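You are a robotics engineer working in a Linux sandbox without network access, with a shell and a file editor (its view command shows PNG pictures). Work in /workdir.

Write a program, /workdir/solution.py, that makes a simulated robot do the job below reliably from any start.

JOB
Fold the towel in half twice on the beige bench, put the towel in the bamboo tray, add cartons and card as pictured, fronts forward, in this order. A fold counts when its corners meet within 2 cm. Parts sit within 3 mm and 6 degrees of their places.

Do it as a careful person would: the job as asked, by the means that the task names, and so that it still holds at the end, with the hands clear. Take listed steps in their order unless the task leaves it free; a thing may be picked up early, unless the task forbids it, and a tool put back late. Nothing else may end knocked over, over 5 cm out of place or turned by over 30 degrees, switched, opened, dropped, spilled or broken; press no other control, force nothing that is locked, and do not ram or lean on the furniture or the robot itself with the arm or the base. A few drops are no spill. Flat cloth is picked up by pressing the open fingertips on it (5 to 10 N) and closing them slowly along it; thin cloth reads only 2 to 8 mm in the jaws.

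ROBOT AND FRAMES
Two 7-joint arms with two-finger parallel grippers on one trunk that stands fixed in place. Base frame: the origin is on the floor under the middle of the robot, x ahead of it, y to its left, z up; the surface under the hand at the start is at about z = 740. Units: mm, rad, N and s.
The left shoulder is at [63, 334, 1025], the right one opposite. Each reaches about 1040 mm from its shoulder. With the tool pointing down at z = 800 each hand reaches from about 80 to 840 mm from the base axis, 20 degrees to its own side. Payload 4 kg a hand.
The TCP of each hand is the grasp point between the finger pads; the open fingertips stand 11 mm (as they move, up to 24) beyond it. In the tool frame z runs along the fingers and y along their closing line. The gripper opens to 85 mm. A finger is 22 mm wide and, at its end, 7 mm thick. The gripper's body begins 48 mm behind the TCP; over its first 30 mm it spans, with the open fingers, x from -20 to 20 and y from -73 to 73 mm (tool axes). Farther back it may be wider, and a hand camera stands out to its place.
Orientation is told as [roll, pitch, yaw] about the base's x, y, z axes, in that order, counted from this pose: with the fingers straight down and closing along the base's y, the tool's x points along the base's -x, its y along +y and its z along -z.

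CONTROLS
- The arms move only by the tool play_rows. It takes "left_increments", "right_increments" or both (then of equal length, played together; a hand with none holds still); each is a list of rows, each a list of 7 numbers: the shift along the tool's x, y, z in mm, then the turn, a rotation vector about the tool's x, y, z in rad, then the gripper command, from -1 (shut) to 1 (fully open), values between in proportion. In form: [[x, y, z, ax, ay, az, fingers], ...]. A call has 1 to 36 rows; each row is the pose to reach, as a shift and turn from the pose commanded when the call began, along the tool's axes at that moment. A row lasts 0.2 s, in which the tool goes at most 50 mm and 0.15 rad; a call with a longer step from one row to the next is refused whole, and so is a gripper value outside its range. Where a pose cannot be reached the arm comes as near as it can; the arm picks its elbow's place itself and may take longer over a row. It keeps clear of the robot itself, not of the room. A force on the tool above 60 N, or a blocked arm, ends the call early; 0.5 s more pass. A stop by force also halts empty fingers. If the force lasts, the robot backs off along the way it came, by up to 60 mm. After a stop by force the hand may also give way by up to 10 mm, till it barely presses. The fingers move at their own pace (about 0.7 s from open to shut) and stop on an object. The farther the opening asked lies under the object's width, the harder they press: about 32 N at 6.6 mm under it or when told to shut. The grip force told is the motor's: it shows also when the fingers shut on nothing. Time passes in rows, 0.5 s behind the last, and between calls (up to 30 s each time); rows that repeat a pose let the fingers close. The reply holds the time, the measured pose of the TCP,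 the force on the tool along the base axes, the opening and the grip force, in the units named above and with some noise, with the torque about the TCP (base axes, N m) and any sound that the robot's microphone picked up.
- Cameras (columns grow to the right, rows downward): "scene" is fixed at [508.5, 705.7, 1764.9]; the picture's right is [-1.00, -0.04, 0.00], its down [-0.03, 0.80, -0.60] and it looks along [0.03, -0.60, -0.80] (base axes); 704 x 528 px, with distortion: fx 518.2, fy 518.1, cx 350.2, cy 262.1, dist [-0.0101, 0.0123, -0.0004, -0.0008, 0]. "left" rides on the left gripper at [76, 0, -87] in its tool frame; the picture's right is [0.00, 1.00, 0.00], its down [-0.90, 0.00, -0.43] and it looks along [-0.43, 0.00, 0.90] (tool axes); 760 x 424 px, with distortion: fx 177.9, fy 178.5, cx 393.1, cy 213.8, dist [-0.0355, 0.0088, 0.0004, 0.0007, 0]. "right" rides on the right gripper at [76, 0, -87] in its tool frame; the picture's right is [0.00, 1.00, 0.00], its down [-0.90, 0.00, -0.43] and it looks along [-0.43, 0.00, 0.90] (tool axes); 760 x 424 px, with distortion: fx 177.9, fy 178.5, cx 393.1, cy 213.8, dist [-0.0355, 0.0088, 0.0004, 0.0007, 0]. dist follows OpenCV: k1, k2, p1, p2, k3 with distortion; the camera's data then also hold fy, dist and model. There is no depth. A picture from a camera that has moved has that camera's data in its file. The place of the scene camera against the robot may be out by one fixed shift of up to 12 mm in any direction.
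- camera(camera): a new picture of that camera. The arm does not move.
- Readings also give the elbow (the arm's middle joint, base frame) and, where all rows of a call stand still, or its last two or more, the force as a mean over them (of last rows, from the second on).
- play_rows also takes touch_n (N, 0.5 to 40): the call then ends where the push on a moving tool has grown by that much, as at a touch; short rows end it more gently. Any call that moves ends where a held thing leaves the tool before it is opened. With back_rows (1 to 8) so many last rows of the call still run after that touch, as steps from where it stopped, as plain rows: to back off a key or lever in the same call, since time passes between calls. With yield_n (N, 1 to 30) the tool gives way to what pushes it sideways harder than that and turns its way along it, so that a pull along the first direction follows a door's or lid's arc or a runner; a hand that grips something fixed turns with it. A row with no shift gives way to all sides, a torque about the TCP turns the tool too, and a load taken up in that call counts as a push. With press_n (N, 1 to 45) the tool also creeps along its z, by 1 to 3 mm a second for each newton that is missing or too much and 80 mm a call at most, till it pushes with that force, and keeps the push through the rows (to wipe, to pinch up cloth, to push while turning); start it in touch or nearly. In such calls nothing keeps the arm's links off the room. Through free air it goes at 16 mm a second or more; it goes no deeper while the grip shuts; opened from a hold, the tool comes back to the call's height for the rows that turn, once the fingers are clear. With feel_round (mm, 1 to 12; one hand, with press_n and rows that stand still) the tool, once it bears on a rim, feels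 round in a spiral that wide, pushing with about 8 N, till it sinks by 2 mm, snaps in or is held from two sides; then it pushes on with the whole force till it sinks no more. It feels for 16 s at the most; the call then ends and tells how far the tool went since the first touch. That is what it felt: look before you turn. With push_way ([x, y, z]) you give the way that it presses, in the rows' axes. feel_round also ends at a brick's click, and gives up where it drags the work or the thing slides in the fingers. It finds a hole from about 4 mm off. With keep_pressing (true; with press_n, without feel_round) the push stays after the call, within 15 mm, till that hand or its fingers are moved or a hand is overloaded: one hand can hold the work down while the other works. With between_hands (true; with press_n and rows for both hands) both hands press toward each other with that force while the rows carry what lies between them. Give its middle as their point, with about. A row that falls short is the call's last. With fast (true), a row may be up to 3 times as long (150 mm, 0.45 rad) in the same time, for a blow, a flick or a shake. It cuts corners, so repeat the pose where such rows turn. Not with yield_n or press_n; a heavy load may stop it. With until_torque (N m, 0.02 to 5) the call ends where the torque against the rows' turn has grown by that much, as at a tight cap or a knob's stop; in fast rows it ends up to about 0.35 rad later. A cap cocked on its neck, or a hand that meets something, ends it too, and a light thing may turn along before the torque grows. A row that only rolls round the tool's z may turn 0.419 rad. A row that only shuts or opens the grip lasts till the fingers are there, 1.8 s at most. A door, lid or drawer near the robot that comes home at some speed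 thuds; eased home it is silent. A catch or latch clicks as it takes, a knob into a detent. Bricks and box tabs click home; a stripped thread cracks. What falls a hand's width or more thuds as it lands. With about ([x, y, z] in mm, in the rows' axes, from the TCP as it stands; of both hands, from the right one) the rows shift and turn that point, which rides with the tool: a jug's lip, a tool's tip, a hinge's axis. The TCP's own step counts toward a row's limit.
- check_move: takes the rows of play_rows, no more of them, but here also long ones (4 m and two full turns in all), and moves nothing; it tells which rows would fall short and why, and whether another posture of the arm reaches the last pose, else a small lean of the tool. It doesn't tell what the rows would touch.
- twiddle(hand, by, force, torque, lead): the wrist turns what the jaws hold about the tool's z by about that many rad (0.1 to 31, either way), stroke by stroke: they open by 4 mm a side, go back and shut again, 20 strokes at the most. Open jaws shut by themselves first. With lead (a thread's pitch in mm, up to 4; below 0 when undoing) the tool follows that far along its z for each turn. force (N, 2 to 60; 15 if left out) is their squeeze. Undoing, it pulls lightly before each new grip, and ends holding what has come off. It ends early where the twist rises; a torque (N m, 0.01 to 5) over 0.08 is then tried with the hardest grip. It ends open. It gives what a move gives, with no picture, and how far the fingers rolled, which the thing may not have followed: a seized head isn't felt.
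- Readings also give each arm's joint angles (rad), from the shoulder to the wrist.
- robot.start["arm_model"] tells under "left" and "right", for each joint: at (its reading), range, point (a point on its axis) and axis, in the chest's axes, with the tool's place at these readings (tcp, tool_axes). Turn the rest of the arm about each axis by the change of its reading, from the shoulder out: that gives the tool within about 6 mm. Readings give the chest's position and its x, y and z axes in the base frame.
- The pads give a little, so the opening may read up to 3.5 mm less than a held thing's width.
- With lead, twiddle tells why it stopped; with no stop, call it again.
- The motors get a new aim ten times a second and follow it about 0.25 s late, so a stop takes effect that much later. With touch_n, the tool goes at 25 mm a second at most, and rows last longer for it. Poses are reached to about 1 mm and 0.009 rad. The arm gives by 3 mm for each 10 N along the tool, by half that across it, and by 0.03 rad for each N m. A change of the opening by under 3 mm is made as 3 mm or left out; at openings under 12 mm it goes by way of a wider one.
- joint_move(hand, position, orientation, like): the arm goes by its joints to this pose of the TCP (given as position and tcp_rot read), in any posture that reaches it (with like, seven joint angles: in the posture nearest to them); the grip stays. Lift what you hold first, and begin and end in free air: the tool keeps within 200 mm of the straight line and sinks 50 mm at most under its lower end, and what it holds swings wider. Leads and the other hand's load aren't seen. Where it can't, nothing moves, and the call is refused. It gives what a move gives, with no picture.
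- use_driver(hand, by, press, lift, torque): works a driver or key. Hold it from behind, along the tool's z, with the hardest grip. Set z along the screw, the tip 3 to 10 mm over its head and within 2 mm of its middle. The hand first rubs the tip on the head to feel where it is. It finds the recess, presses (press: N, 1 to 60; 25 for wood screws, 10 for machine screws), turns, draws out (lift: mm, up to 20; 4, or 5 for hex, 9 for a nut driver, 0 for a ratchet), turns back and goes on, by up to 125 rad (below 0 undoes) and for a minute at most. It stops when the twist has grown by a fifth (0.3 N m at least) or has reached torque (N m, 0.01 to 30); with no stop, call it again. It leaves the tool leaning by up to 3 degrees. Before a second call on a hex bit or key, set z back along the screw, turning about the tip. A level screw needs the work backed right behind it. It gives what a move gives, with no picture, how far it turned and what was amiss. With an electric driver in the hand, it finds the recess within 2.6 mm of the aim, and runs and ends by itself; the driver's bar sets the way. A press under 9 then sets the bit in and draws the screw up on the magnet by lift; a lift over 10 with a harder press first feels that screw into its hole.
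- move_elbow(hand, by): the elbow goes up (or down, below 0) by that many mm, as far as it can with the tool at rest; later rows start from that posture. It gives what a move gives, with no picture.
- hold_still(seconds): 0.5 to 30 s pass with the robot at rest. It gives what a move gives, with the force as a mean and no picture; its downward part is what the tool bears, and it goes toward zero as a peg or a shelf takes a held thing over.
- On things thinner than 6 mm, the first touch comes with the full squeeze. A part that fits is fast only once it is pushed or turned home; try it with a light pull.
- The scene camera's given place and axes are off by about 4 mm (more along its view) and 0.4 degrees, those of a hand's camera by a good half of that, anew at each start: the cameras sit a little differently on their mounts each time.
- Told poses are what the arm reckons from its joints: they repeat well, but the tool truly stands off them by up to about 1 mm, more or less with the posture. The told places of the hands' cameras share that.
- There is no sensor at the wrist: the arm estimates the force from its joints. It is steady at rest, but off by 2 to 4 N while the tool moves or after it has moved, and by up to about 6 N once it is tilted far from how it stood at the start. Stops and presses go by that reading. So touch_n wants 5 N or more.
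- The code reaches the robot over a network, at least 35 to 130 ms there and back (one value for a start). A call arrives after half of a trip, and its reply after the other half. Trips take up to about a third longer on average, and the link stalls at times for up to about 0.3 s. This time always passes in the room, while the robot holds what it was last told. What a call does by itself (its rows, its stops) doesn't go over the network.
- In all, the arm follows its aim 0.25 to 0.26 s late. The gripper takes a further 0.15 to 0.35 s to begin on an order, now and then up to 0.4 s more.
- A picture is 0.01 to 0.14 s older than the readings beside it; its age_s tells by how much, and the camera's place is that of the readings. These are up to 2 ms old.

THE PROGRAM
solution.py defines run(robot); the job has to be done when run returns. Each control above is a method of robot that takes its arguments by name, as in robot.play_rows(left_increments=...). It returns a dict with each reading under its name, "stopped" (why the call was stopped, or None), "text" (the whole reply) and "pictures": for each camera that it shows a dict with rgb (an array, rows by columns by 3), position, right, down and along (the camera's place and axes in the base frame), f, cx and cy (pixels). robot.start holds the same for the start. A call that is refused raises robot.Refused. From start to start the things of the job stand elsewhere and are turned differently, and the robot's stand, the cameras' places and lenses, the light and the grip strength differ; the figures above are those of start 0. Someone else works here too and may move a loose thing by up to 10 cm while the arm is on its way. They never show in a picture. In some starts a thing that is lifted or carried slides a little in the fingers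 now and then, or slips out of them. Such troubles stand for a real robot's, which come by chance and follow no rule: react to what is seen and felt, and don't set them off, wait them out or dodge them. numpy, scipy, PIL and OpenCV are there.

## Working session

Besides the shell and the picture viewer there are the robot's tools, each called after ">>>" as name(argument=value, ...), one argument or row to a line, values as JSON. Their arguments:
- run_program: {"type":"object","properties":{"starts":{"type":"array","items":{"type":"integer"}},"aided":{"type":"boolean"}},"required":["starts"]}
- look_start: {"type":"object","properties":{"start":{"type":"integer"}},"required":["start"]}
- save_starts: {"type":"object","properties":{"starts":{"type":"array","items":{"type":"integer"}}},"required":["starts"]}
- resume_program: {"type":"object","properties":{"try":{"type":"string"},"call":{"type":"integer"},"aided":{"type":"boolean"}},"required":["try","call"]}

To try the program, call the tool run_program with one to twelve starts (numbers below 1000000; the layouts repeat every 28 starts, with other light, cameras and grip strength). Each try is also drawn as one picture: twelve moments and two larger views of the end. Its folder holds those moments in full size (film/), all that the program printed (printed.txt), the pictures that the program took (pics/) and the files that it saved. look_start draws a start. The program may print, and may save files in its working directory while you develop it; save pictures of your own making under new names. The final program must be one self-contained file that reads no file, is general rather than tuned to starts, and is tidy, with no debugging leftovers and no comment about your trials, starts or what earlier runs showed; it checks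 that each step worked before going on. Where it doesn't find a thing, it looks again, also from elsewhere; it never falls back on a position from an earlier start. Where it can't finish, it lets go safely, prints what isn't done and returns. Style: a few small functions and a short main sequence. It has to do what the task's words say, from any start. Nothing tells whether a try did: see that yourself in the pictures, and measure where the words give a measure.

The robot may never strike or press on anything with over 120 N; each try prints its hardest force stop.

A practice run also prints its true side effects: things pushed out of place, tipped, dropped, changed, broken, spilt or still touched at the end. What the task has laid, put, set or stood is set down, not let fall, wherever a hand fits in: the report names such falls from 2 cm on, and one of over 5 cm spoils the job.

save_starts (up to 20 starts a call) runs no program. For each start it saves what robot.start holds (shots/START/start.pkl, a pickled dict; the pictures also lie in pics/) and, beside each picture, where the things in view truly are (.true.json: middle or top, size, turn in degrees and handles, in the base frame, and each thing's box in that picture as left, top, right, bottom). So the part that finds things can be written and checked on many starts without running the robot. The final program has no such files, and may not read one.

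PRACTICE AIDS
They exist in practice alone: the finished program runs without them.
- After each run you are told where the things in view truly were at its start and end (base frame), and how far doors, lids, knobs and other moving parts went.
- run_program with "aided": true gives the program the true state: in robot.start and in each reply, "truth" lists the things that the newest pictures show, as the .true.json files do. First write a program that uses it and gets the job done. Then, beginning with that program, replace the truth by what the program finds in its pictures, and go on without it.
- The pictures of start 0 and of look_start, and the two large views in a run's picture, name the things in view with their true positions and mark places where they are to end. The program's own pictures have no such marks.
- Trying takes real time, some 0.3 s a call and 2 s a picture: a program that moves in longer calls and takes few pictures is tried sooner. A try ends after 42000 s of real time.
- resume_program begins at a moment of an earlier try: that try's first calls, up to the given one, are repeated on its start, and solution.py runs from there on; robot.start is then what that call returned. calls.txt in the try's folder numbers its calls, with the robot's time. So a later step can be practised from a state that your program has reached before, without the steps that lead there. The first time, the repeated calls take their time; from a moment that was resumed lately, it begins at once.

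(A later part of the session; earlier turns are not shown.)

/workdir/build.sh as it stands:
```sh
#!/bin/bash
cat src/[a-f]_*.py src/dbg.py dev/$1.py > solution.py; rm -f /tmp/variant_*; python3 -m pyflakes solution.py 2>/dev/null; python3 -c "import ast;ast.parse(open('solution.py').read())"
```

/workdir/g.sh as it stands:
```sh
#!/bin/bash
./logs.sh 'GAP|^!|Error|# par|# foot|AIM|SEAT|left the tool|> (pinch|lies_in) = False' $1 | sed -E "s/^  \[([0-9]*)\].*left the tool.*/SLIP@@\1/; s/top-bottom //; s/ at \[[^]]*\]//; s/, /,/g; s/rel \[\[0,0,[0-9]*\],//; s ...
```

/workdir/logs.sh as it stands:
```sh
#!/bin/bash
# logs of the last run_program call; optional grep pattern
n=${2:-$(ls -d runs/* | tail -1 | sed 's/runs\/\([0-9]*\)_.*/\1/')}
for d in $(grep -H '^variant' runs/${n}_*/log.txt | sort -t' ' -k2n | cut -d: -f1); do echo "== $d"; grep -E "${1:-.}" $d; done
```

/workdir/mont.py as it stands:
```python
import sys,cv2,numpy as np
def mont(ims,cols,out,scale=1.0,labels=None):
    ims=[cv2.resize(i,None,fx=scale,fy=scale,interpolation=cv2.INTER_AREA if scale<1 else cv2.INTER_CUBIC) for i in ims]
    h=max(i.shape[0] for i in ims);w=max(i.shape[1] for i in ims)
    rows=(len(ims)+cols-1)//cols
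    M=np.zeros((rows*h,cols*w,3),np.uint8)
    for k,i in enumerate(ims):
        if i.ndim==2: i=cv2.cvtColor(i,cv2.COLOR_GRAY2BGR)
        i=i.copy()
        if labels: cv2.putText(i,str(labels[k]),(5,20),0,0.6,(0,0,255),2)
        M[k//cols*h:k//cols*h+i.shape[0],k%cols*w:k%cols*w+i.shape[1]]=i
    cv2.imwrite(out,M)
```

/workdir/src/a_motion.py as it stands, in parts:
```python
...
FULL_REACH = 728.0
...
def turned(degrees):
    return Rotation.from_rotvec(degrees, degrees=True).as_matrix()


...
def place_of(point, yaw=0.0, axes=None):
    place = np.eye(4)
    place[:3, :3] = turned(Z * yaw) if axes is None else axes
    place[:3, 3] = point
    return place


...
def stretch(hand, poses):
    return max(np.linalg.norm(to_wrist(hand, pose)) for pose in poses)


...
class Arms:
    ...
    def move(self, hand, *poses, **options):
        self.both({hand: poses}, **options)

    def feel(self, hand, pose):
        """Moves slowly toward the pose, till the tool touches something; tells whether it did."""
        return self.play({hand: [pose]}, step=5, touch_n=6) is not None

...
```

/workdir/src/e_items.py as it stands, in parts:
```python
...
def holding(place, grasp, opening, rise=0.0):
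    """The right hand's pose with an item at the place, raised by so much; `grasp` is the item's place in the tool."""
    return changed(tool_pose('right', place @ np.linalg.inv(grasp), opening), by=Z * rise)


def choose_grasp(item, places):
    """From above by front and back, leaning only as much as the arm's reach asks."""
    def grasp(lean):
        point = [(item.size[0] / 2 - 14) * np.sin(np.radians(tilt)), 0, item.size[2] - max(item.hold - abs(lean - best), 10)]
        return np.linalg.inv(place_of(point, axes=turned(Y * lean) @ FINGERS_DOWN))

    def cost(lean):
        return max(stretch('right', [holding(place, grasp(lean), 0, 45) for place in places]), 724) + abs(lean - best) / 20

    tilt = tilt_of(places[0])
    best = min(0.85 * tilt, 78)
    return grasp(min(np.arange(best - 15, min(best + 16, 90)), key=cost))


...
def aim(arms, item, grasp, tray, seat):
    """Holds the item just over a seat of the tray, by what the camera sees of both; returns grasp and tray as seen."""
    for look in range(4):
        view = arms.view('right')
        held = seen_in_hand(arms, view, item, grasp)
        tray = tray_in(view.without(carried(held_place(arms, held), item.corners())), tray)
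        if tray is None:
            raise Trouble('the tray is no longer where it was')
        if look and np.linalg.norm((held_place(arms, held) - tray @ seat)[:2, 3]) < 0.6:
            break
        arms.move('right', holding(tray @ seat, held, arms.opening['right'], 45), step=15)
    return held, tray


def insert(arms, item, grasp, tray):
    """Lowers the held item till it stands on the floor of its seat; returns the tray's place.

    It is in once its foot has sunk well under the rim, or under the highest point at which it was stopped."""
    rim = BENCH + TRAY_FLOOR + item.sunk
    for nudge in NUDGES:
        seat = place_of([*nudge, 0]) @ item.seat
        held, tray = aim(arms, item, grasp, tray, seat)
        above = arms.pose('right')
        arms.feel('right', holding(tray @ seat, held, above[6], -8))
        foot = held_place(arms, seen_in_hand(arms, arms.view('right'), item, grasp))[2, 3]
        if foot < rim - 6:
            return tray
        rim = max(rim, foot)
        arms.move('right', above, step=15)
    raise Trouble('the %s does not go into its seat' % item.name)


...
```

```bash
cd /workdir; sed -n 197,290p runs/059_start714/log.txt | cut -c1-220
```

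```text
> add_item blue = <622.2,-151.3,740.8|-0.3>
  [223] r [643,-211,971,-90,0,0] e=[0.7,0.3,-0.2,-0.1,0.1,0.1] F=[-0.1,-0.5,-0.1] w=85.2 ff=0.0 q7=1.3 q3=-0.2 []  
  pic 28 right view:lookout
FIT tray_in:find_tray 0.87 0.6
> find_tray = (<622.1,-151.3,740.3|-0.3>,)
> neighbours pink = ([759.0, -203.0, 813.0],[520.0, -296.0, 776.0])
  [225] r [690,-384,914,-90,0,0] e=[-0.1,-0.9,-0.9,-0.1,0.2,0.1] F=[-0.2,0.4,-0.6] w=85.2 ff=0.0 q7=1.6 q3=-0.2 []  
  pic 29 right view:lookout
FIT standing:pink 1.00 0.6
FIT front:pink 0.24 0
> examine pink = (pink,<690.3,-331.2,739.8|151.9>)
  true [690.0, -330.0, 785.0] 152.0
> find_item pink = (pink,<690.3,-331.2,739.8|151.9>)
  [230] r [690,-331,875,-208,-7,-14] e=[0.1,0.3,0.6,0.1,-0.3,-0.3] F=[0.0,0.1,0.2] w=85.2 ff=0.0 q7=-0.4 q3=0.3 []  
  pic 30 right view:pick
  [231] r [691,-331,875,-208,-7,-13] e=[-0.1,-0.3,0.1,0.2,0.2,0.1] F=[1.0,0.7,-0.5] w=60.4 ff=0.1 q7=-0.4 q3=0.3 []  
  [234] r [692,-331,819,-208,-7,-13] e=[0.2,-0.1,0.1,-0.2,-0.2,-0.1] F=[-0.3,0.6,-0.8] w=60.4 ff=0.1 q7=-0.5 q3=0.3 ['touch_n']  
  [235] r [692,-331,819,-208,-7,-13] e=[0.3,-0.1,0.4,0.0,0.0,0.0] F=[0.7,0.4,-0.6] w=39.1 ff=7.1 q7=-0.5 q3=0.3 []  
FIT pick:pink 0.95 1.3
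> pick pink = <-21.3,0.0,76.6|180.0>
> way_round = [659.67,-138.1]
  [237] r [692,-330,892,-208,-7,-13] e=[-0.5,0.6,-0.0,0.0,0.0,0.0] F=[0.1,0.7,-2.4] w=39.1 ff=7.1 q7=-0.5 q3=0.3 []  
  pic 31 right view:carry
FIT seen_in_hand:carry:pink 0.94 22.5
  [241] r [758,-111,892,-90,15,0] e=[-2.1,-0.1,0.2,0.4,0.1,-0.0] F=[-0.2,0.2,-1.9] w=39.1 ff=6.9 q7=1.3 q3=-0.3 []  
> carry pink = None
  pic 32 right view:aim
FIT seen_in_hand:aim:pink 0.81 7.2
FIT tray_in:aim 0.91 0.6
  [243] r [754,-109,874,-90,10,0] e=[-6.2,-2.4,-0.1,-0.0,-0.2,-0.1] F=[-0.3,-1.1,-1.1] w=39.1 ff=6.7 q7=1.3 q3=-0.3 []  
  pic 33 right view:aim
FIT seen_in_hand:aim:pink 0.93 11.8
FIT tray_in:aim 0.86 0.4
  [244] r [756,-108,874,-90,11,0] e=[-3.7,-0.6,-0.1,-0.1,-0.1,0.4] F=[0.8,0.4,-2.2] w=39.1 ff=7.2 q7=1.3 q3=-0.3 []  
  pic 34 right view:aim
FIT seen_in_hand:aim:pink 0.86 19.5
FIT tray_in:aim 0.89 0.9
  [246] r [757,-108,875,-90,13,0] e=[-3.4,-0.5,0.0,-0.1,0.1,-0.3] F=[-0.4,0.1,-2.1] w=39.1 ff=6.5 q7=1.3 q3=-0.3 []  
  pic 35 right view:aim
FIT seen_in_hand:aim:pink 0.88 11.8
FIT tray_in:aim 0.87 0.3
  [247] r [756,-108,874,-90,12,0] e=[-4.3,-0.6,-0.6,-0.1,0.3,-0.1] F=[0.0,-0.6,-2.2] w=39.1 ff=6.8 q7=1.3 q3=-0.3 []  
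> aim pink = (<-20.1,-0.1,81.0|180.0>,<622.5,-151.3,741.1|-0.0>)
AIM pink [-5, 1, 47] yaw -90.0 tilt 1
  [249] r [757,-108,852,-90,12,0] e=[-2.9,-1.2,30.6,-0.1,0.3,-0.1] F=[-0.1,0.9,-1.9] w=39.1 ff=7.6 q7=1.3 q3=-0.3 ['touch_n'] stopped in row 7 (right hand): the force on the tool changed by as much as was asked; the comm
  pic 36 right view:insert
FIT seen_in_hand:insert:pink 0.90 10.1
  [250] r [755,-108,873,-90,11,0] e=[-0.3,-0.3,-1.2,-0.0,-0.5,0.5] F=[0.1,-0.3,-1.4] w=39.1 ff=7.1 q7=1.3 q3=-0.3 []  
  pic 37 right view:aim
FIT seen_in_hand:aim:pink 0.87 10.0
FIT tray_in:aim 0.89 0.3
  [252] r [757,-106,876,-90,12,0] e=[-2.9,-0.5,2.0,0.1,0.2,-0.1] F=[-0.1,0.2,-1.4] w=39.1 ff=7.2 q7=1.3 q3=-0.3 []  
  pic 38 right view:aim
FIT seen_in_hand:aim:pink 0.85 20.6
FIT tray_in:aim 0.88 0.4
  [254] r [752,-105,871,-90,10,0] e=[-7.5,-1.0,-2.7,0.1,0.2,0.2] F=[-0.9,-0.2,-1.5] w=39.1 ff=7.2 q7=1.3 q3=-0.3 []  
  pic 39 right view:aim
FIT seen_in_hand:aim:pink 0.83 7.4
FIT tray_in:aim 0.88 0.8
  [255] r [755,-106,876,-90,10,0] e=[-5.1,-1.4,1.4,-0.2,-0.2,-0.3] F=[0.0,-0.7,-0.6] w=39.1 ff=7.4 q7=1.3 q3=-0.3 []  
  pic 40 right view:aim
FIT seen_in_hand:aim:pink 0.86 10.8
FIT tray_in:aim 0.86 0.8
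  [256] r [754,-106,874,-90,10,0] e=[-5.9,-2.1,-0.5,-0.3,-0.1,-0.2] F=[-0.9,0.0,-1.3] w=39.1 ff=7.4 q7=1.3 q3=-0.3 []  
> aim pink = (<-18.9,0.1,80.9|179.8>,<622.6,-151.3,741.4|0.1>)
AIM pink [-7, 2, 47] yaw -90.0 tilt 2
  [258] r [756,-105,852,-90,10,0] e=[-4.2,-0.7,30.6,0.1,-0.0,0.1] F=[-0.2,-0.4,0.6] w=39.1 ff=7.6 q7=1.3 q3=-0.3 ['touch_n'] stopped in row 7 (right hand): the force on the tool changed by as much as was asked; the comma
  pic 41 right view:insert
FIT seen_in_hand:insert:pink 0.91 7.0
  [260] r [754,-106,875,-90,10,0] e=[0.4,-0.1,1.4,0.4,0.1,0.1] F=[-0.3,-1.0,-1.5] w=39.1 ff=6.8 q7=1.3 q3=-0.3 []  
  pic 42 right view:aim
FIT seen_in_hand:aim:pink 0.83 20.9
FIT tray_in:aim 0.87 0.5
  [261] r [754,-110,873,-91,10,0] e=[-5.1,-1.7,-1.5,-0.3,-0.0,0.1] F=[-0.4,-0.1,-1.5] w=39.1 ff=6.9 q7=1.3 q3=-0.3 []  
  pic 43 right view:aim
FIT seen_in_hand:aim:pink 0.89 5.6
FIT tray_in:aim 0.87 0.6
  [262] r [755,-110,874,-91,10,0] e=[-5.1,-1.0,0.6,-0.2,-0.1,-0.0] F=[-0.4,0.2,-0.8] w=39.1 ff=7.6 q7=1.3 q3=-0.3 []  
  pic 44 right view:aim
FIT seen_in_hand:aim:pink 0.89 10.7
FIT tray_in:aim 0.89 0.4
  [264] r [756,-109,874,-90,10,0] e=[-3.4,-0.4,0.2,0.2,-0.2,0.1] F=[-0.4,-0.2,-1.0] w=39.1 ff=7.2 q7=1.3 q3=-0.3 []  
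  pic 45 right view:aim
FIT seen_in_hand:aim:pink 0.89 7.0
FIT tray_in:aim 0.89 0.2
  [265] r [755,-110,874,-90,10,0] e=[-5.0,-1.6,0.0,0.0,0.0,-0.2] F=[0.3,0.1,-1.5] w=39.1 ff=6.9 q7=1.3 q3=-0.3 []  
> aim pink = (<-18.0,0.2,81.0|179.8>,<622.5,-151.0,741.0|-0.1>)
AIM pink [-6, -2, 47] yaw -90.0 tilt 2
  [267] r [756,-109,852,-90,10,0] e=[-3.1,-0.8,30.7,0.0,0.0,-0.2] F=[0.5,-0.3,-1.4] w=39.1 ff=7.4 q7=1.3 q3=-0.3 ['touch_n'] stopped in row 7 (right hand): the force on the tool changed by as much as was asked; the comma
  pic 46 right view:insert
FIT seen_in_hand:insert:pink 0.90 9.1
  [268] r [754,-110,874,-90,10,0] e=[-0.2,0.5,0.6,-0.0,-0.0,-0.1] F=[-0.4,-0.4,-1.5] w=39.1 ff=7.2 q7=1.3 q3=-0.3 []  
  pic 47 right view:aim
FIT seen_in_hand:aim:pink 0.90 4.8
```

```bash
cd /workdir; sed -n 575,625p runs/059_start714/log.txt | cut -c1-220; cat ms.py | head -30; cat order.sh
```

```text
FIT front:pink 0.24 0
> examine pink = (pink,<698.6,-339.6,739.8|153.7>)
  true [699.0, -339.0, 785.0] 154.0
> find_item pink = (pink,<698.6,-339.6,739.8|153.7>)
  [425] r [698,-340,876,-206,-7,-14] e=[-0.4,-0.0,0.7,-0.0,-0.1,-0.1] F=[-0.2,-0.2,-0.5] w=84.0 ff=0.1 q7=-0.4 q3=0.3 []  
  pic 107 right view:pick
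  [426] r [700,-340,875,-206,-7,-14] e=[-0.0,0.1,-0.1,-0.1,-0.1,-0.1] F=[-1.2,-0.2,-0.5] w=60.0 ff=0.0 q7=-0.4 q3=0.3 []  
  [429] r [700,-340,818,-206,-7,-13] e=[0.1,-0.3,-0.4,-0.1,-0.2,0.0] F=[-0.8,1.1,0.6] w=60.0 ff=0.1 q7=-0.4 q3=0.3 ['touch_n']  
  [430] r [700,-340,819,-206,-7,-13] e=[0.1,0.0,0.3,0.1,0.1,0.3] F=[-0.3,0.6,0.6] w=39.1 ff=7.6 q7=-0.4 q3=0.3 []  
FIT pick:pink 0.99 1.0
> pick pink = <-20.3,0.0,76.3|180.0>
> way_round = [659.7,-139.77]
  [432] r [699,-340,891,-206,-7,-13] e=[-0.7,-0.1,-0.3,-0.0,-0.1,0.2] F=[-0.2,0.9,-1.1] w=39.1 ff=7.3 q7=-0.4 q3=0.3 []  
  pic 108 right view:carry
FIT seen_in_hand:carry:pink 0.95 22.7
  [437] r [757,-110,893,-90,15,0] e=[-2.4,0.9,2.0,0.3,0.3,-0.2] F=[-0.2,-0.7,-1.1] w=39.1 ff=7.5 q7=1.3 q3=-0.3 []  
> carry pink = None
  pic 109 right view:aim
FIT seen_in_hand:aim:pink 0.91 22.8
FIT tray_in:aim 0.89 1.0
  [438] r [758,-108,870,-90,14,0] e=[-0.4,-0.5,-0.7,-0.2,-0.1,-0.1] F=[-0.9,-1.0,-0.7] w=39.1 ff=7.5 q7=1.3 q3=-0.3 []  
  pic 110 right view:aim
FIT seen_in_hand:aim:pink 0.89 11.1
FIT tray_in:aim 0.84 0.8
  [439] r [758,-108,871,-90,12,0] e=[-1.1,-0.6,-0.3,0.1,-0.1,0.2] F=[-1.4,-0.2,-1.4] w=39.1 ff=7.7 q7=1.3 q3=-0.2 []  
  pic 111 right view:aim
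FIT seen_in_hand:aim:pink 0.93 7.0
FIT tray_in:aim 0.88 1.0
  [441] r [760,-109,871,-90,14,0] e=[-0.0,-0.4,0.7,-0.2,0.2,-0.0] F=[-1.4,0.3,-1.4] w=39.1 ff=7.5 q7=1.3 q3=-0.3 []  
  pic 112 right view:aim
FIT seen_in_hand:aim:pink 0.89 22.6
FIT tray_in:aim 0.90 0.7
  [442] r [759,-108,871,-90,14,0] e=[0.1,0.1,0.2,-0.1,-0.0,-0.1] F=[-1.1,0.2,-1.7] w=39.1 ff=7.6 q7=1.3 q3=-0.3 []  
> aim pink = (<-21.8,0.2,77.0|-180.0>,<622.3,-151.1,741.1|-0.1>)
AIM pink [-1, 2, 48] yaw -90.0 tilt 1
  [445] r [760,-108,824,-90,14,0] e=[0.7,0.2,6.3,0.4,-0.0,0.0] F=[-0.5,-0.6,0.2] w=39.1 ff=7.3 q7=1.3 q3=-0.3 ['touch_n'] stopped in row 11 (right hand): the force on the tool changed by as much as was asked; the command
  pic 113 right view:insert
FIT seen_in_hand:insert:pink 0.89 22.7
> insert pink = <622.3,-151.1,741.1|-0.1>
  [446] r [760,-108,824,-90,14,0] e=[0.0,0.2,0.1,0.0,0.0,0.0] F=[-0.5,0.0,0.0] w=59.5 ff=0.1 q7=1.3 q3=-0.3 []  
  [448] r [756,-108,886,-90,14,0] e=[-3.9,-0.4,0.1,-0.0,-0.1,-0.1] F=[-0.6,-0.9,-0.8] w=59.5 ff=0.1 q7=1.3 q3=-0.3 []  
  [450] r [641,-212,971,-90,0,0] e=[-0.9,-1.3,-0.1,-0.2,0.4,0.1] F=[0.6,1.1,-0.5] w=84.8 ff=0.1 q7=1.3 q3=-0.2 []  
  pic 114 right view:lookout
FIT tray_in:find_tray 0.69 13.2
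> find_tray = (<621.9,-151.2,740.1|-0.1>,)
FIT is_seated:pink 0.99 2.7
> is_seated pink = True
SEAT pink True [-1, 3, 1] yaw -89.0 tilt 0
> add_item pink = <621.9,-151.2,740.1|-0.1>
  [452] r [642,-210,970,-90,0,0] e=[0.7,0.8,-0.4,-0.1,-0.2,-0.3] F=[0.1,-0.1,-0.3] w=84.8 ff=0.0 q7=1.3 q3=-0.2 []  
  pic 115 right view:lookout
import sys
from mont import *
from vis import *
# ms.py runno starts cams tags scale [x0 y0 x1 y1 [cols]]   (tag '#3' = index)
n=int(sys.argv[1]); cam=sys.argv[3]; tags=sys.argv[4].split(','); sc=float(sys.argv[5]); crop=(slice(None),slice(None))
if len(sys.argv)>9: x0,y0,x1,y1=map(int,sys.argv[6:10]); crop=(slice(y0,y1),slice(x0,x1))
ims=[];lab=[]
for s in sys.argv[2].split(','):
    S=load(n,s)
    for t in tags:
        k=[S[int(t[1:])]] if t[0]=='#' else [x for x in S if t in x['tag'] and x['cam'] in cam.split(',')]
        ims.append(k[-1]['pic']['rgb'][crop][...,::-1] if k else np.zeros((10,10,3),np.uint8)); lab.append(s+' '+t)
mont(ims,int(sys.argv[10]) if len(sys.argv)>10 else len(tags),'v/m.png',sc,lab)
#!/bin/bash
./logs.sh variant $1 | grep == | sed 's/.*start\([0-9]*\).*/\1/' | paste -sd,
```

```bash
cd /workdir; cp src/e_items.py dev/e_items_v10.py; python3 - <<'E'
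p='src/e_items.py'; s=open(p).read()
s=s.replace('''def choose_grasp(item, places):''','''def over_seat(seat, grasp, opening, rise):
    """The pose with the item's foot that high over its seat, tipped a little toward the robot where the arm is too short."""
    poses = [holding(seat @ place_of([0, 0, 0], axes=turned(X * tip)), grasp, opening, rise) for tip in np.arange(0, 4, 0.25)]
    return next((pose for pose in poses if stretch('right', [pose]) < FULL_REACH - 2), poses[-1])


def choose_grasp(item, places):''')
s=s.replace("arms.move('right', holding(tray @ seat, held, arms.opening['right'], 45), step=15)","arms.move('right', over_seat(tray @ seat, held, arms.opening['right'], 45), step=15)")
s=s.replace("arms.feel('right', holding(tray @ seat, held, above[6], -8))","arms.feel('right', over_seat(tray @ seat, held, above[6], -8))")
open(p,'w').write(s)
E
diff dev/e_items_v10.py src/e_items.py; ./build.sh full; sed -n 1,12p runs/059_start714/calls.txt; grep -n "" runs/059_start714/calls.txt | sed -n 95,125p
```

```text
88a89,94
> def over_seat(seat, grasp, opening, rise):
>     """The pose with the item's foot that high over its seat, tipped a little toward the robot where the arm is too short."""
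>     poses = [holding(seat @ place_of([0, 0, 0], axes=turned(X * tip)), grasp, opening, rise) for tip in np.arange(0, 4, 0.25)]
>     return next((pose for pose in poses if stretch('right', [pose]) < FULL_REACH - 2), poses[-1])
> 
> 
205c211
<         arms.move('right', holding(tray @ seat, held, arms.opening['right'], 45), step=15)
---
>         arms.move('right', over_seat(tray @ seat, held, arms.opening['right'], 45), step=15)
218c224
<         arms.feel('right', holding(tray @ seat, held, above[6], -8))
---
>         arms.feel('right', over_seat(tray @ seat, held, above[6], -8))
1 1.3 s play_rows
2 2.1 s play_rows
3 5.0 s play_rows
4 9.5 s joint_move
5 11.5 s play_rows
6 16.3 s joint_move
7 18.5 s play_rows
8 18.6 s camera
9 21.4 s play_rows
10 21.4 s camera
11 24.2 s play_rows
12 24.3 s camera
95:95 190.3 s play_rows
96:96 190.4 s camera
97:97 194.3 s play_rows
98:98 194.4 s camera
99:99 195.7 s play_rows
100:100 198.7 s play_rows
101:101 199.9 s play_rows
102:102 201.7 s play_rows
103:103 201.7 s camera
104:104 210.2 s play_rows
105:105 210.3 s camera
106:106 212.4 s play_rows
107:107 212.5 s camera
108:108 216.1 s play_rows
109:109 216.2 s camera
110:110 217.9 s play_rows
111:111 219.3 s play_rows
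112:112 221.2 s play_rows
113:113 221.3 s camera
114:114 222.6 s play_rows
115:115 222.7 s camera
116:116 224.8 s play_rows
117:117 224.9 s camera
118:118 229.5 s play_rows
119:119 229.6 s camera
120:120 230.9 s play_rows
121:121 233.9 s play_rows
122:122 235.1 s play_rows
123:123 236.8 s play_rows
124:124 236.9 s camera
125:125 241.4 s play_rows
```

>>> run_program(
  starts=[714,770,798,826,761,771,789,799],
  aided=true,
)

```text
start 714: the program ran to its end; ended at 275 s after 163 calls; force stops 0; side effects: none; picture: runs/060_start714/film.png
truly, at the start (base frame, mm): towel middle [747.0, 225.0, 743.0], its own corners [[573.0, 363.0, 745.0], [608.0, 51.0, 743.0], [923.0, 89.0, 743.0], [887.0, 399.0, 743.0]], 100% lying open; beige bench top [865.0, 70.0, 740.0], turned -90.0 degrees; bamboo tray top [623.0, -152.0, 745.0], turned -90.0 degrees; price card middle [521.0, -297.0, 776.0], turned -176.0 degrees; small cream carton middle [690.0, -330.0, 785.0], turned 152.0 degrees; large wash carton middle [504.0, -381.0, 807.0], turned 176.0 degrees; price card rest middle [521.0, -297.0, 751.0], turned -176.0 degrees; bamboo tray middle [644.0, -152.0, 755.0], turned -90.0 degrees
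truly, at the end (base frame, mm): towel middle [620.0, -152.0, 757.0], its own corners [[696.0, -81.0, 748.0], [694.0, -87.0, 766.0], [700.0, -77.0, 759.0], [703.0, -78.0, 753.0]], 25% lying open; beige bench top [865.0, 70.0, 740.0], turned -90.0 degrees; bamboo tray top [623.0, -152.0, 745.0], turned -90.0 degrees; price card middle [504.0, -153.0, 777.0], turned -90.0 degrees; small cream carton middle [759.0, -109.0, 791.0], turned -90.0 degrees; large wash carton middle [759.0, -201.0, 813.0], turned -90.0 degrees; price card rest middle [521.0, -296.0, 751.0], turned -175.0 degrees

start 770: the program ran to its end; ended at 328 s after 176 calls; force stops 0; side effects: none; picture: runs/060_start770/film.png
truly, at the start (base frame, mm): towel middle [747.0, 225.0, 743.0], its own corners [[573.0, 363.0, 745.0], [608.0, 51.0, 743.0], [923.0, 89.0, 743.0], [887.0, 399.0, 743.0]], 100% lying open; beige bench top [865.0, 70.0, 740.0], turned -90.0 degrees; bamboo tray top [623.0, -152.0, 745.0], turned -90.0 degrees; price card middle [521.0, -297.0, 776.0], turned -176.0 degrees; small cream carton middle [690.0, -330.0, 785.0], turned 152.0 degrees; large wash carton middle [504.0, -381.0, 807.0], turned 176.0 degrees; price card rest middle [521.0, -297.0, 751.0], turned -176.0 degrees; bamboo tray middle [644.0, -152.0, 755.0], turned -90.0 degrees; header card middle [865.0, -589.0, 841.0], turned 0.0 degrees
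truly, at the end (base frame, mm): towel middle [621.0, -121.0, 758.0], its own corners [[686.0, -51.0, 748.0], [693.0, -49.0, 784.0], [683.0, -51.0, 760.0], [689.0, -51.0, 754.0]], 25% lying open; beige bench top [865.0, 70.0, 740.0], turned -90.0 degrees; bamboo tray top [623.0, -149.0, 745.0], turned -90.0 degrees; price card middle [505.0, -149.0, 777.0], turned -90.0 degrees; small cream carton middle [759.0, -107.0, 791.0], turned -90.0 degrees; large wash carton middle [760.0, -201.0, 813.0], turned -90.0 degrees; price card rest middle [521.0, -298.0, 751.0], turned -177.0 degrees

start 798: the program ran to its end; ended at 284 s after 156 calls; force stops 0; side effects: none; picture: runs/060_start798/film.png
truly, at the start (base frame, mm): towel middle [747.0, 225.0, 743.0], its own corners [[573.0, 363.0, 745.0], [608.0, 51.0, 743.0], [923.0, 89.0, 743.0], [887.0, 399.0, 743.0]], 100% lying open; beige bench top [865.0, 70.0, 740.0], turned -90.0 degrees; bamboo tray top [623.0, -152.0, 745.0], turned -90.0 degrees; price card middle [521.0, -297.0, 776.0], turned -176.0 degrees; small cream carton middle [690.0, -330.0, 785.0], turned 152.0 degrees; large wash carton middle [504.0, -381.0, 807.0], turned 176.0 degrees; bamboo tray middle [644.0, -152.0, 755.0], turned -90.0 degrees
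truly, at the end (base frame, mm): towel middle [621.0, -148.0, 757.0], its own corners [[696.0, -82.0, 748.0], [697.0, -80.0, 767.0], [701.0, -74.0, 759.0], [703.0, -76.0, 753.0]], 25% lying open; beige bench top [865.0, 70.0, 740.0], turned -90.0 degrees; bamboo tray top [623.0, -152.0, 745.0], turned -90.0 degrees; price card middle [505.0, -151.0, 777.0], turned -90.0 degrees; small cream carton middle [759.0, -109.0, 791.0], turned -90.0 degrees; large wash carton middle [759.0, -203.0, 813.0], turned -90.0 degrees; price card rest middle [521.0, -296.0, 751.0], turned -174.0 degrees

start 826: the program ran to its end; ended at 269 s after 147 calls; force stops 0; side effects: none; picture: runs/060_start826/film.png
truly, at the start (base frame, mm): towel middle [747.0, 225.0, 743.0], its own corners [[573.0, 363.0, 745.0], [608.0, 51.0, 743.0], [923.0, 89.0, 743.0], [887.0, 399.0, 743.0]], 100% lying open; beige bench top [865.0, 70.0, 740.0], turned -90.0 degrees; bamboo tray top [623.0, -152.0, 745.0], turned -90.0 degrees; price card middle [521.0, -297.0, 776.0], turned -176.0 degrees; small cream carton middle [690.0, -330.0, 785.0], turned 152.0 degrees; large wash carton middle [504.0, -381.0, 807.0], turned 176.0 degrees
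truly, at the end (base frame, mm): towel middle [620.0, -151.0, 757.0], its own corners [[693.0, -77.0, 748.0], [696.0, -86.0, 766.0], [697.0, -72.0, 759.0], [699.0, -73.0, 753.0]], 26% lying open; beige bench top [865.0, 70.0, 740.0], turned -90.0 degrees; bamboo tray top [623.0, -152.0, 745.0], turned -90.0 degrees; price card middle [505.0, -153.0, 777.0], turned -90.0 degrees; small cream carton middle [760.0, -109.0, 791.0], turned -90.0 degrees; large wash carton middle [760.0, -203.0, 813.0], turned -90.0 degrees; price card rest middle [521.0, -298.0, 751.0], turned -177.0 degrees

start 761: the program ran to its end; ended at 262 s after 144 calls; force stops 0; side effects: none; picture: runs/060_start761/film.png
truly, at the start (base frame, mm): towel middle [650.0, 209.0, 743.0], its own corners [[480.0, 353.0, 745.0], [505.0, 40.0, 743.0], [822.0, 67.0, 743.0], [795.0, 379.0, 743.0]], 100% lying open; beige bench top [865.0, 20.0, 740.0], turned -90.0 degrees; bamboo tray top [623.0, -202.0, 745.0], turned -90.0 degrees; price card middle [555.0, -375.0, 776.0], turned 157.0 degrees; small cream carton middle [759.0, -373.0, 785.0], turned 21.0 degrees; large wash carton middle [654.0, -386.0, 807.0], turned -5.0 degrees; price card rest middle [555.0, -375.0, 751.0], turned 157.0 degrees; bamboo tray middle [644.0, -202.0, 755.0], turned -90.0 degrees
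truly, at the end (base frame, mm): towel middle [617.0, -202.0, 757.0], its own corners [[686.0, -121.0, 748.0], [690.0, -136.0, 767.0], [690.0, -121.0, 759.0], [693.0, -120.0, 753.0]], 26% lying open; beige bench top [865.0, 20.0, 740.0], turned -90.0 degrees; bamboo tray top [623.0, -202.0, 745.0], turned -90.0 degrees; price card middle [505.0, -203.0, 777.0], turned -90.0 degrees; small cream carton middle [759.0, -159.0, 791.0], turned -89.0 degrees; large wash carton middle [761.0, -252.0, 813.0], turned -90.0 degrees; price card rest middle [555.0, -375.0, 751.0], turned 157.0 degrees

start 771: the program ran to its end; ended at 278 s after 155 calls; force stops 0; side effects: none; picture: runs/060_start771/film.png
truly, at the start (base frame, mm): towel middle [677.0, 185.0, 743.0], its own corners [[532.0, 354.0, 745.0], [508.0, 41.0, 743.0], [825.0, 18.0, 743.0], [847.0, 330.0, 743.0]], 100% lying open; beige bench top [865.0, 20.0, 740.0], turned -90.0 degrees; bamboo tray top [623.0, -202.0, 745.0], turned -90.0 degrees; price card middle [544.0, -380.0, 776.0], turned -177.0 degrees; small cream carton middle [765.0, -378.0, 785.0], turned -124.0 degrees; large wash carton middle [665.0, -380.0, 807.0], turned -45.0 degrees; bamboo tray middle [644.0, -202.0, 755.0], turned -90.0 degrees
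truly, at the end (base frame, mm): towel middle [620.0, -180.0, 757.0], its own corners [[685.0, -102.0, 748.0], [692.0, -111.0, 767.0], [687.0, -102.0, 760.0], [694.0, -101.0, 753.0]], 26% lying open; beige bench top [865.0, 20.0, 740.0], turned -90.0 degrees; bamboo tray top [623.0, -200.0, 745.0], turned -90.0 degrees; price card middle [505.0, -200.0, 777.0], turned -90.0 degrees; large wash carton middle [761.0, -251.0, 813.0], turned -90.0 degrees; price card rest middle [544.0, -381.0, 751.0], turned -178.0 degrees

start 789: the program ran to its end; ended at 261 s after 145 calls; force stops 0; side effects: none; picture: runs/060_start789/film.png
truly, at the start (base frame, mm): towel middle [650.0, 209.0, 743.0], its own corners [[480.0, 353.0, 745.0], [505.0, 40.0, 743.0], [822.0, 67.0, 743.0], [795.0, 379.0, 743.0]], 100% lying open; beige bench top [865.0, 20.0, 740.0], turned -90.0 degrees; bamboo tray top [623.0, -202.0, 745.0], turned -90.0 degrees; price card middle [555.0, -375.0, 776.0], turned 157.0 degrees; small cream carton middle [759.0, -373.0, 785.0], turned 21.0 degrees; large wash carton middle [654.0, -386.0, 807.0], turned -5.0 degrees; bamboo tray middle [644.0, -202.0, 755.0], turned -90.0 degrees
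truly, at the end (base frame, mm): towel middle [621.0, -197.0, 757.0], its own corners [[689.0, -117.0, 748.0], [693.0, -128.0, 767.0], [691.0, -114.0, 759.0], [697.0, -116.0, 753.0]], 26% lying open; beige bench top [865.0, 20.0, 740.0], turned -90.0 degrees; bamboo tray top [623.0, -202.0, 745.0], turned -90.0 degrees; price card middle [506.0, -203.0, 777.0], turned -90.0 degrees; small cream carton middle [759.0, -160.0, 791.0], turned -90.0 degrees; large wash carton middle [760.0, -252.0, 813.0], turned -90.0 degrees; price card rest middle [555.0, -374.0, 751.0], turned 157.0 degrees

start 799: the program ran to its end; ended at 240 s after 145 calls; force stops 0; side effects: none; picture: runs/060_start799/film.png
truly, at the start (base frame, mm): towel middle [677.0, 185.0, 743.0], its own corners [[532.0, 353.0, 745.0], [508.0, 40.0, 743.0], [825.0, 18.0, 743.0], [847.0, 330.0, 743.0]], 100% lying open; beige bench top [865.0, 20.0, 740.0], turned -90.0 degrees; bamboo tray top [623.0, -202.0, 745.0], turned -90.0 degrees; price card middle [544.0, -380.0, 776.0], turned -177.0 degrees; small cream carton middle [765.0, -378.0, 785.0], turned -124.0 degrees; large wash carton middle [665.0, -380.0, 807.0], turned -45.0 degrees; price card rest middle [544.0, -380.0, 751.0], turned -177.0 degrees; bamboo tray middle [644.0, -202.0, 755.0], turned -90.0 degrees
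truly, at the end (base frame, mm): towel middle [618.0, -202.0, 757.0], its own corners [[690.0, -126.0, 748.0], [693.0, -137.0, 767.0], [695.0, -128.0, 759.0], [698.0, -124.0, 753.0]], 26% lying open; beige bench top [865.0, 20.0, 740.0], turned -90.0 degrees; bamboo tray top [623.0, -202.0, 745.0], turned -90.0 degrees; price card middle [505.0, -202.0, 777.0], turned -90.0 degrees; small cream carton middle [759.0, -160.0, 791.0], turned -90.0 degrees; large wash carton middle [760.0, -252.0, 813.0], turned -90.0 degrees; price card rest middle [544.0, -380.0, 751.0], turned -179.0 degrees
```

```bash
cd /workdir; ./g.sh 060 | sed -E 's/(step [0-9]+ )\1+/\1/g'; grep -n "" runs/060_start770/log.txt | sed -n '/fold_towel/,/stow_towel/p' | cut -c1-230
```

```text
714 1 [11,8,7] [6,7,5] fold2 12 [-5,-1,22],[-4,8,15],[5,6,8] step 7 tray 13 [-2,-6,26],[4,4,19],[8,3,13] st 13 [-2,-6,26],[4,4,19],[8,3,13] step 10 b[-1,1,48] OK[-1,2,0] p[-1,2,48] tilt 1 OK[-1,2,1] y[-1,2,46] y[-1,4,45] y[0,0,45] tilt 1 OK[-1,0,1] tilt 2 
789 1 [5,8,7] [7,7,4] fold2 15 [3,5,24],[-5,14,15],[7,7,7] step 6 tray 14 [3,-11,27],[1,3,19],[7,1,13] st 14 [3,-11,27],[1,3,19],[7,1,13] step 14 b[0,2,46] tilt 1 OK[0,1,0] p[-2,2,46] tilt 2 OK[-1,1,1] y[0,1,46] OK[1,0,1] tilt 2 
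826 1 [6,8,7] [5,7,5] fold2 11 [3,-4,21],[0,7,14],[5,7,8] step 9 tray 15 [3,-9,26],[4,6,19],[6,5,13] st 15 [3,-9,26],[4,6,19],[6,5,13] step 16 b[0,1,46] tilt 1 OK[0,0,0] p[0,1,47] tilt 1 OK[0,2,1] y[0,0,45] OK[0,0,1] 
799 1 [7,9,7] [8,7,4] fold2 11 [2,-2,24],[1,5,14],[8,7,7] step 7 tray 14 [3,-11,27],[5,-2,19],[8,2,13] st 14 [3,-11,27],[5,-2,19],[8,2,13] step 12 b[0,3,48] tilt 1 OK[0,1,0] p[-1,3,46] tilt 3 OK[-1,1,1] y[0,1,46] OK[0,1,1] 
761 1 [4,6,7] [7,6,5] fold2 14 [2,-7,22],[-2,6,15],[7,6,8] step 12 tray 16 [4,-14,27],[4,1,19],[7,2,13] st 16 [4,-14,27],[4,1,19],[7,2,13] step 16 b[0,2,48] tilt 1 OK[1,1,0] p[-2,2,47] tilt 2 OK[-1,2,1] y[0,0,45] OK[0,0,1] 
771 1 [5,7,7] [6,8,5] fold2 16 [1,-4,22],[-6,10,15],[6,8,7] step 13 tray 20 [7,-19,26],[4,-2,19],[9,-1,12] st 20 [7,-19,26],[4,-2,19],[9,-1,12] step 17 st 11 [7,-8,27],[2,0,20],[9,1,13] step 5 b[1,1,46] yaw -91 tilt 1 OK[2,0,0] p[0,2,45] tilt 2 OK[2,1,1] y[1,1,46] OK[1,1,1] 
798 1 [5,10,7] [5,9,5] fold2 10 [4,4,22],[-1,10,14],[4,8,8] step 4 tray 9 [1,2,27],[5,8,19],[7,6,13] st 9 [1,2,27],[5,8,19],[7,6,13] step 6 b[-1,1,48] tilt 1 OK[-1,0,0] p[-2,2,46] tilt 2 OK[0,2,1] y[-1,2,45] OK[1,2,1] tilt 2 
770 1 [4,8,7] [4,9,5] fold2 23 [6,-10,21],[-7,9,15],[3,8,8] step 18 fold2 16 [5,-2,21],[-6,9,14],[3,8,8] step 10 tray 20 [9,-12,26],[-2,5,19],[4,2,13] st 20 [9,-12,26],[-2,5,19],[4,2,13] step 17 st 10 [7,2,44],[-3,0,20],[3,0,14] step 0 b[2,0,48] tilt 1 OK[1,-1,0] p[0,1,46] tilt 1 OK[0,1,1] y[1,1,47] OK[1,1,1] 
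86:> fold_towel = <591.0,337.4,740.0|3.3>[165.0,168.0]
87:  [144] l [557,497,960,90,-40,0] e=[0.6,-0.2,-0.3,-0.0,-0.1,-0.1] F=[1.8,0.4,-0.4] w=85.2 ff=0.1 q7=2.1 q3=-0.3 []  
88:  [149] r [579,288,855,-177,1,-27] e=[-6.5,-11.9,-0.3,0.0,-0.1,0.1] F=[2.8,-1.8,2.3] w=60.8 ff=0.1 q7=-1.0 q3=0.4 []  
89:  pic 12 right view:trail_in
90:> lies_in = True
91:FIT lies18 0.54 0.0
92:FIT lies18-8 0.59 0.0
93:  [151] r [582,296,784,-177,2,-27] e=[-3.8,-4.5,0.6,0.0,0.0,-0.2] F=[2.0,-0.3,0.7] w=60.8 ff=0.0 q7=-1.0 q3=0.4 []  
94:  [152] r [583,299,770,-177,2,-28] e=[1.0,3.3,-13.8,-0.1,0.7,-0.4] F=[0.5,-1.4,9.9] w=62.0 ff=2.4 q7=-1.0 q3=0.4 ['press_n', 'push_way']  
95:  [154] r [583,301,768,-177,3,-28] e=[0.4,1.8,-1.7,-0.0,0.4,-0.3] F=[1.0,-0.6,16.4] w=62.8 ff=5.2 q7=-1.0 q3=0.4 ['press_n', 'push_way']  
96:  [157] r [578,309,774,-177,3,-28] e=[-4.2,-14.8,6.0,-0.1,0.6,-0.7] F=[6.6,0.1,16.8] w=17.5 ff=33.9 q7=-1.0 q3=0.4 ['press_n', 'push_way']  
97:  [158] r [573,305,778,-177,2,-27] e=[-4.5,-3.8,-18.4,0.3,-1.0,1.0] F=[3.7,0.3,2.8] w=16.8 ff=32.3 q7=-1.0 q3=0.4 []  
98:> pinch = True
99:  [164] r [613,17,833,-180,-1,-27] e=[-1.4,-1.1,-0.7,-0.0,-0.4,0.3] F=[0.2,0.7,-1.9] w=16.5 ff=31.1 q7=-0.8 q3=0.4 []  
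100:  pic 13 right view:trail_in
101:FIT tray_in:trail_in 0.78 3.9
102:  [167] r [610,-172,784,-180,0,-27] e=[0.5,0.7,2.3,-0.2,0.2,0.0] F=[1.3,3.7,3.7] w=16.5 ff=30.6 q7=-0.5 q3=0.2 []  
103:  [169] r [610,-172,784,-180,0,-27] e=[0.1,-0.1,-0.1,0.0,0.0,0.0] F=[1.1,4.0,3.8] w=16.5 ff=30.4 q7=-0.5 q3=0.2 ['press_n', 'push_way']  
104:  [172] r [610,-198,779,-180,0,-27] e=[-0.1,-0.1,-4.6,-0.1,-0.1,0.1] F=[-0.2,1.0,1.7] w=70.0 ff=0.5 q7=-0.5 q3=0.2 ['press_n', 'push_way']  
105:  [174] r [609,-198,915,-180,0,-27] e=[-0.9,0.5,-0.1,0.1,0.1,0.0] F=[1.3,0.4,-0.4] w=70.0 ff=0.1 q7=-0.4 q3=0.2 []  
106:  [178] r [621,-179,831,-90,-1,0] e=[0.4,0.1,-0.8,-0.0,-0.5,-0.2] F=[0.0,-1.3,-0.6] w=30.0 ff=0.1 q7=1.1 q3=-0.4 []  
107:  [179] r [621,-180,806,-90,0,0] e=[0.5,-0.0,-0.3,-0.0,0.0,0.0] F=[-0.4,-0.8,0.4] w=30.0 ff=0.0 q7=1.1 q3=-0.4 []  
108:  [180] r [620,-180,787,-90,0,0] e=[-0.7,-0.7,-19.0,0.0,-0.1,0.0] F=[0.0,-1.0,2.2] w=30.5 ff=0.3 q7=1.1 q3=-0.4 ['press_n', 'push_way']  
109:  [182] r [621,-180,782,-90,0,0] e=[0.6,0.6,-5.8,0.0,-0.0,-0.1] F=[-1.0,-1.3,7.8] w=30.5 ff=0.3 q7=1.1 q3=-0.3 ['press_n', 'push_way']  
110:  [184] r [644,-211,967,-90,0,0] e=[-0.2,-0.9,-3.1,0.1,0.4,0.1] F=[-1.3,0.2,-0.1] w=85.2 ff=0.1 q7=1.2 q3=-0.4 []  
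111:  pic 14 right view:lookout
112:FIT tray_in:find_tray 0.93 0.4
113:> find_tray = (<623.9,-150.0,740.1|-0.3>,)
114:> lies_in = True
115:FIT lies27 0.50 0.0
116:FIT lies27-8 0.54 0.0
117:GAP tray 20 rel [[0, 0, 8], [9, -12, 26], [-2, 5, 19], [4, 2, 13]] top 778.0
118:  [187] l [400,540,1040,90,-40,0] e=[-0.5,0.4,0.5,0.0,0.0,0.0] F=[1.2,-0.9,-1.7] w=85.2 ff=0.0 q7=2.4 q3=-0.3 []  
119:GAP st 20 rel [[0, 0, 8], [9, -12, 26], [-2, 5, 19], [4, 2, 13]] top 778.0
120:GAP step 17
121:  [193] r [627,-105,868,-180,0,0] e=[0.9,-0.1,-0.3,0.1,-0.2,0.2] F=[0.2,-0.5,1.1] w=23.5 ff=0.0 q7=-0.4 q3=-0.0 []  
122:  [194] r [626,-104,799,-180,0,0] e=[-0.3,0.6,0.8,0.1,-0.2,0.1] F=[0.1,0.0,-0.6] w=23.5 ff=0.0 q7=-0.4 q3=-0.0 []  
123:  [196] r [626,-105,785,-180,0,0] e=[-0.1,-0.3,-14.6,0.0,0.0,0.1] F=[0.1,-0.8,3.6] w=23.5 ff=0.0 q7=-0.4 q3=-0.0 ['press_n', 'push_way']  
124:  [197] r [626,-105,782,-180,0,0] e=[0.1,0.1,-2.7,0.0,0.0,0.0] F=[-0.6,-0.8,6.7] w=23.5 ff=0.4 q7=-0.4 q3=-0.0 ['press_n', 'push_way']  
125:  [199] r [627,-97,782,-180,0,0] e=[1.4,-1.8,-0.2,-0.1,-0.1,-0.4] F=[1.4,-4.7,7.7] w=7.5 ff=9.3 q7=-0.4 q3=-0.0 ['press_n', 'push_way']  
126:  [201] r [627,-81,783,-180,0,0] e=[-0.7,0.7,-0.5,0.1,0.0,0.1] F=[0.6,-4.5,7.7] w=6.0 ff=4.1 q7=-0.4 q3=-0.0 []  
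127:  [203] r [627,-82,785,-180,0,0] e=[-0.1,-0.2,1.5,0.0,0.1,-0.0] F=[1.2,-3.6,4.3] w=6.0 ff=4.5 q7=-0.4 q3=-0.0 ['press_n', 'push_way']  
128:  [204] r [626,-74,783,-180,0,0] e=[-0.2,-0.3,-1.6,-0.2,-0.1,-0.2] F=[1.0,-5.1,3.0] w=33.2 ff=0.2 q7=-0.4 q3=-0.0 ['press_n', 'push_way']  
129:  [206] r [626,-74,914,-180,0,0] e=[-0.1,0.5,-0.7,0.2,0.3,-0.0] F=[-0.1,-0.9,0.2] w=32.0 ff=0.2 q7=-0.4 q3=-0.0 []  
130:  [210] r [643,-211,970,-90,0,0] e=[-0.6,-0.4,-0.6,-0.2,-0.1,0.1] F=[0.2,-2.4,0.6] w=85.2 ff=0.2 q7=1.2 q3=-0.4 []  
131:  pic 15 right view:lookout
132:FIT tray_in:find_tray 0.93 2.7
133:> find_tray = (<624.2,-147.3,739.9|-0.7>,)
134:GAP st 10 rel [[0, 0, 8], [7, 2, 44], [-3, 0, 20], [3, 0, 14]] top 784.0
135:GAP step 0
136:GAP step 0
137:GAP step 0
138:> stow_towel = <623.9,-150.0,740.1|-0.3>
```

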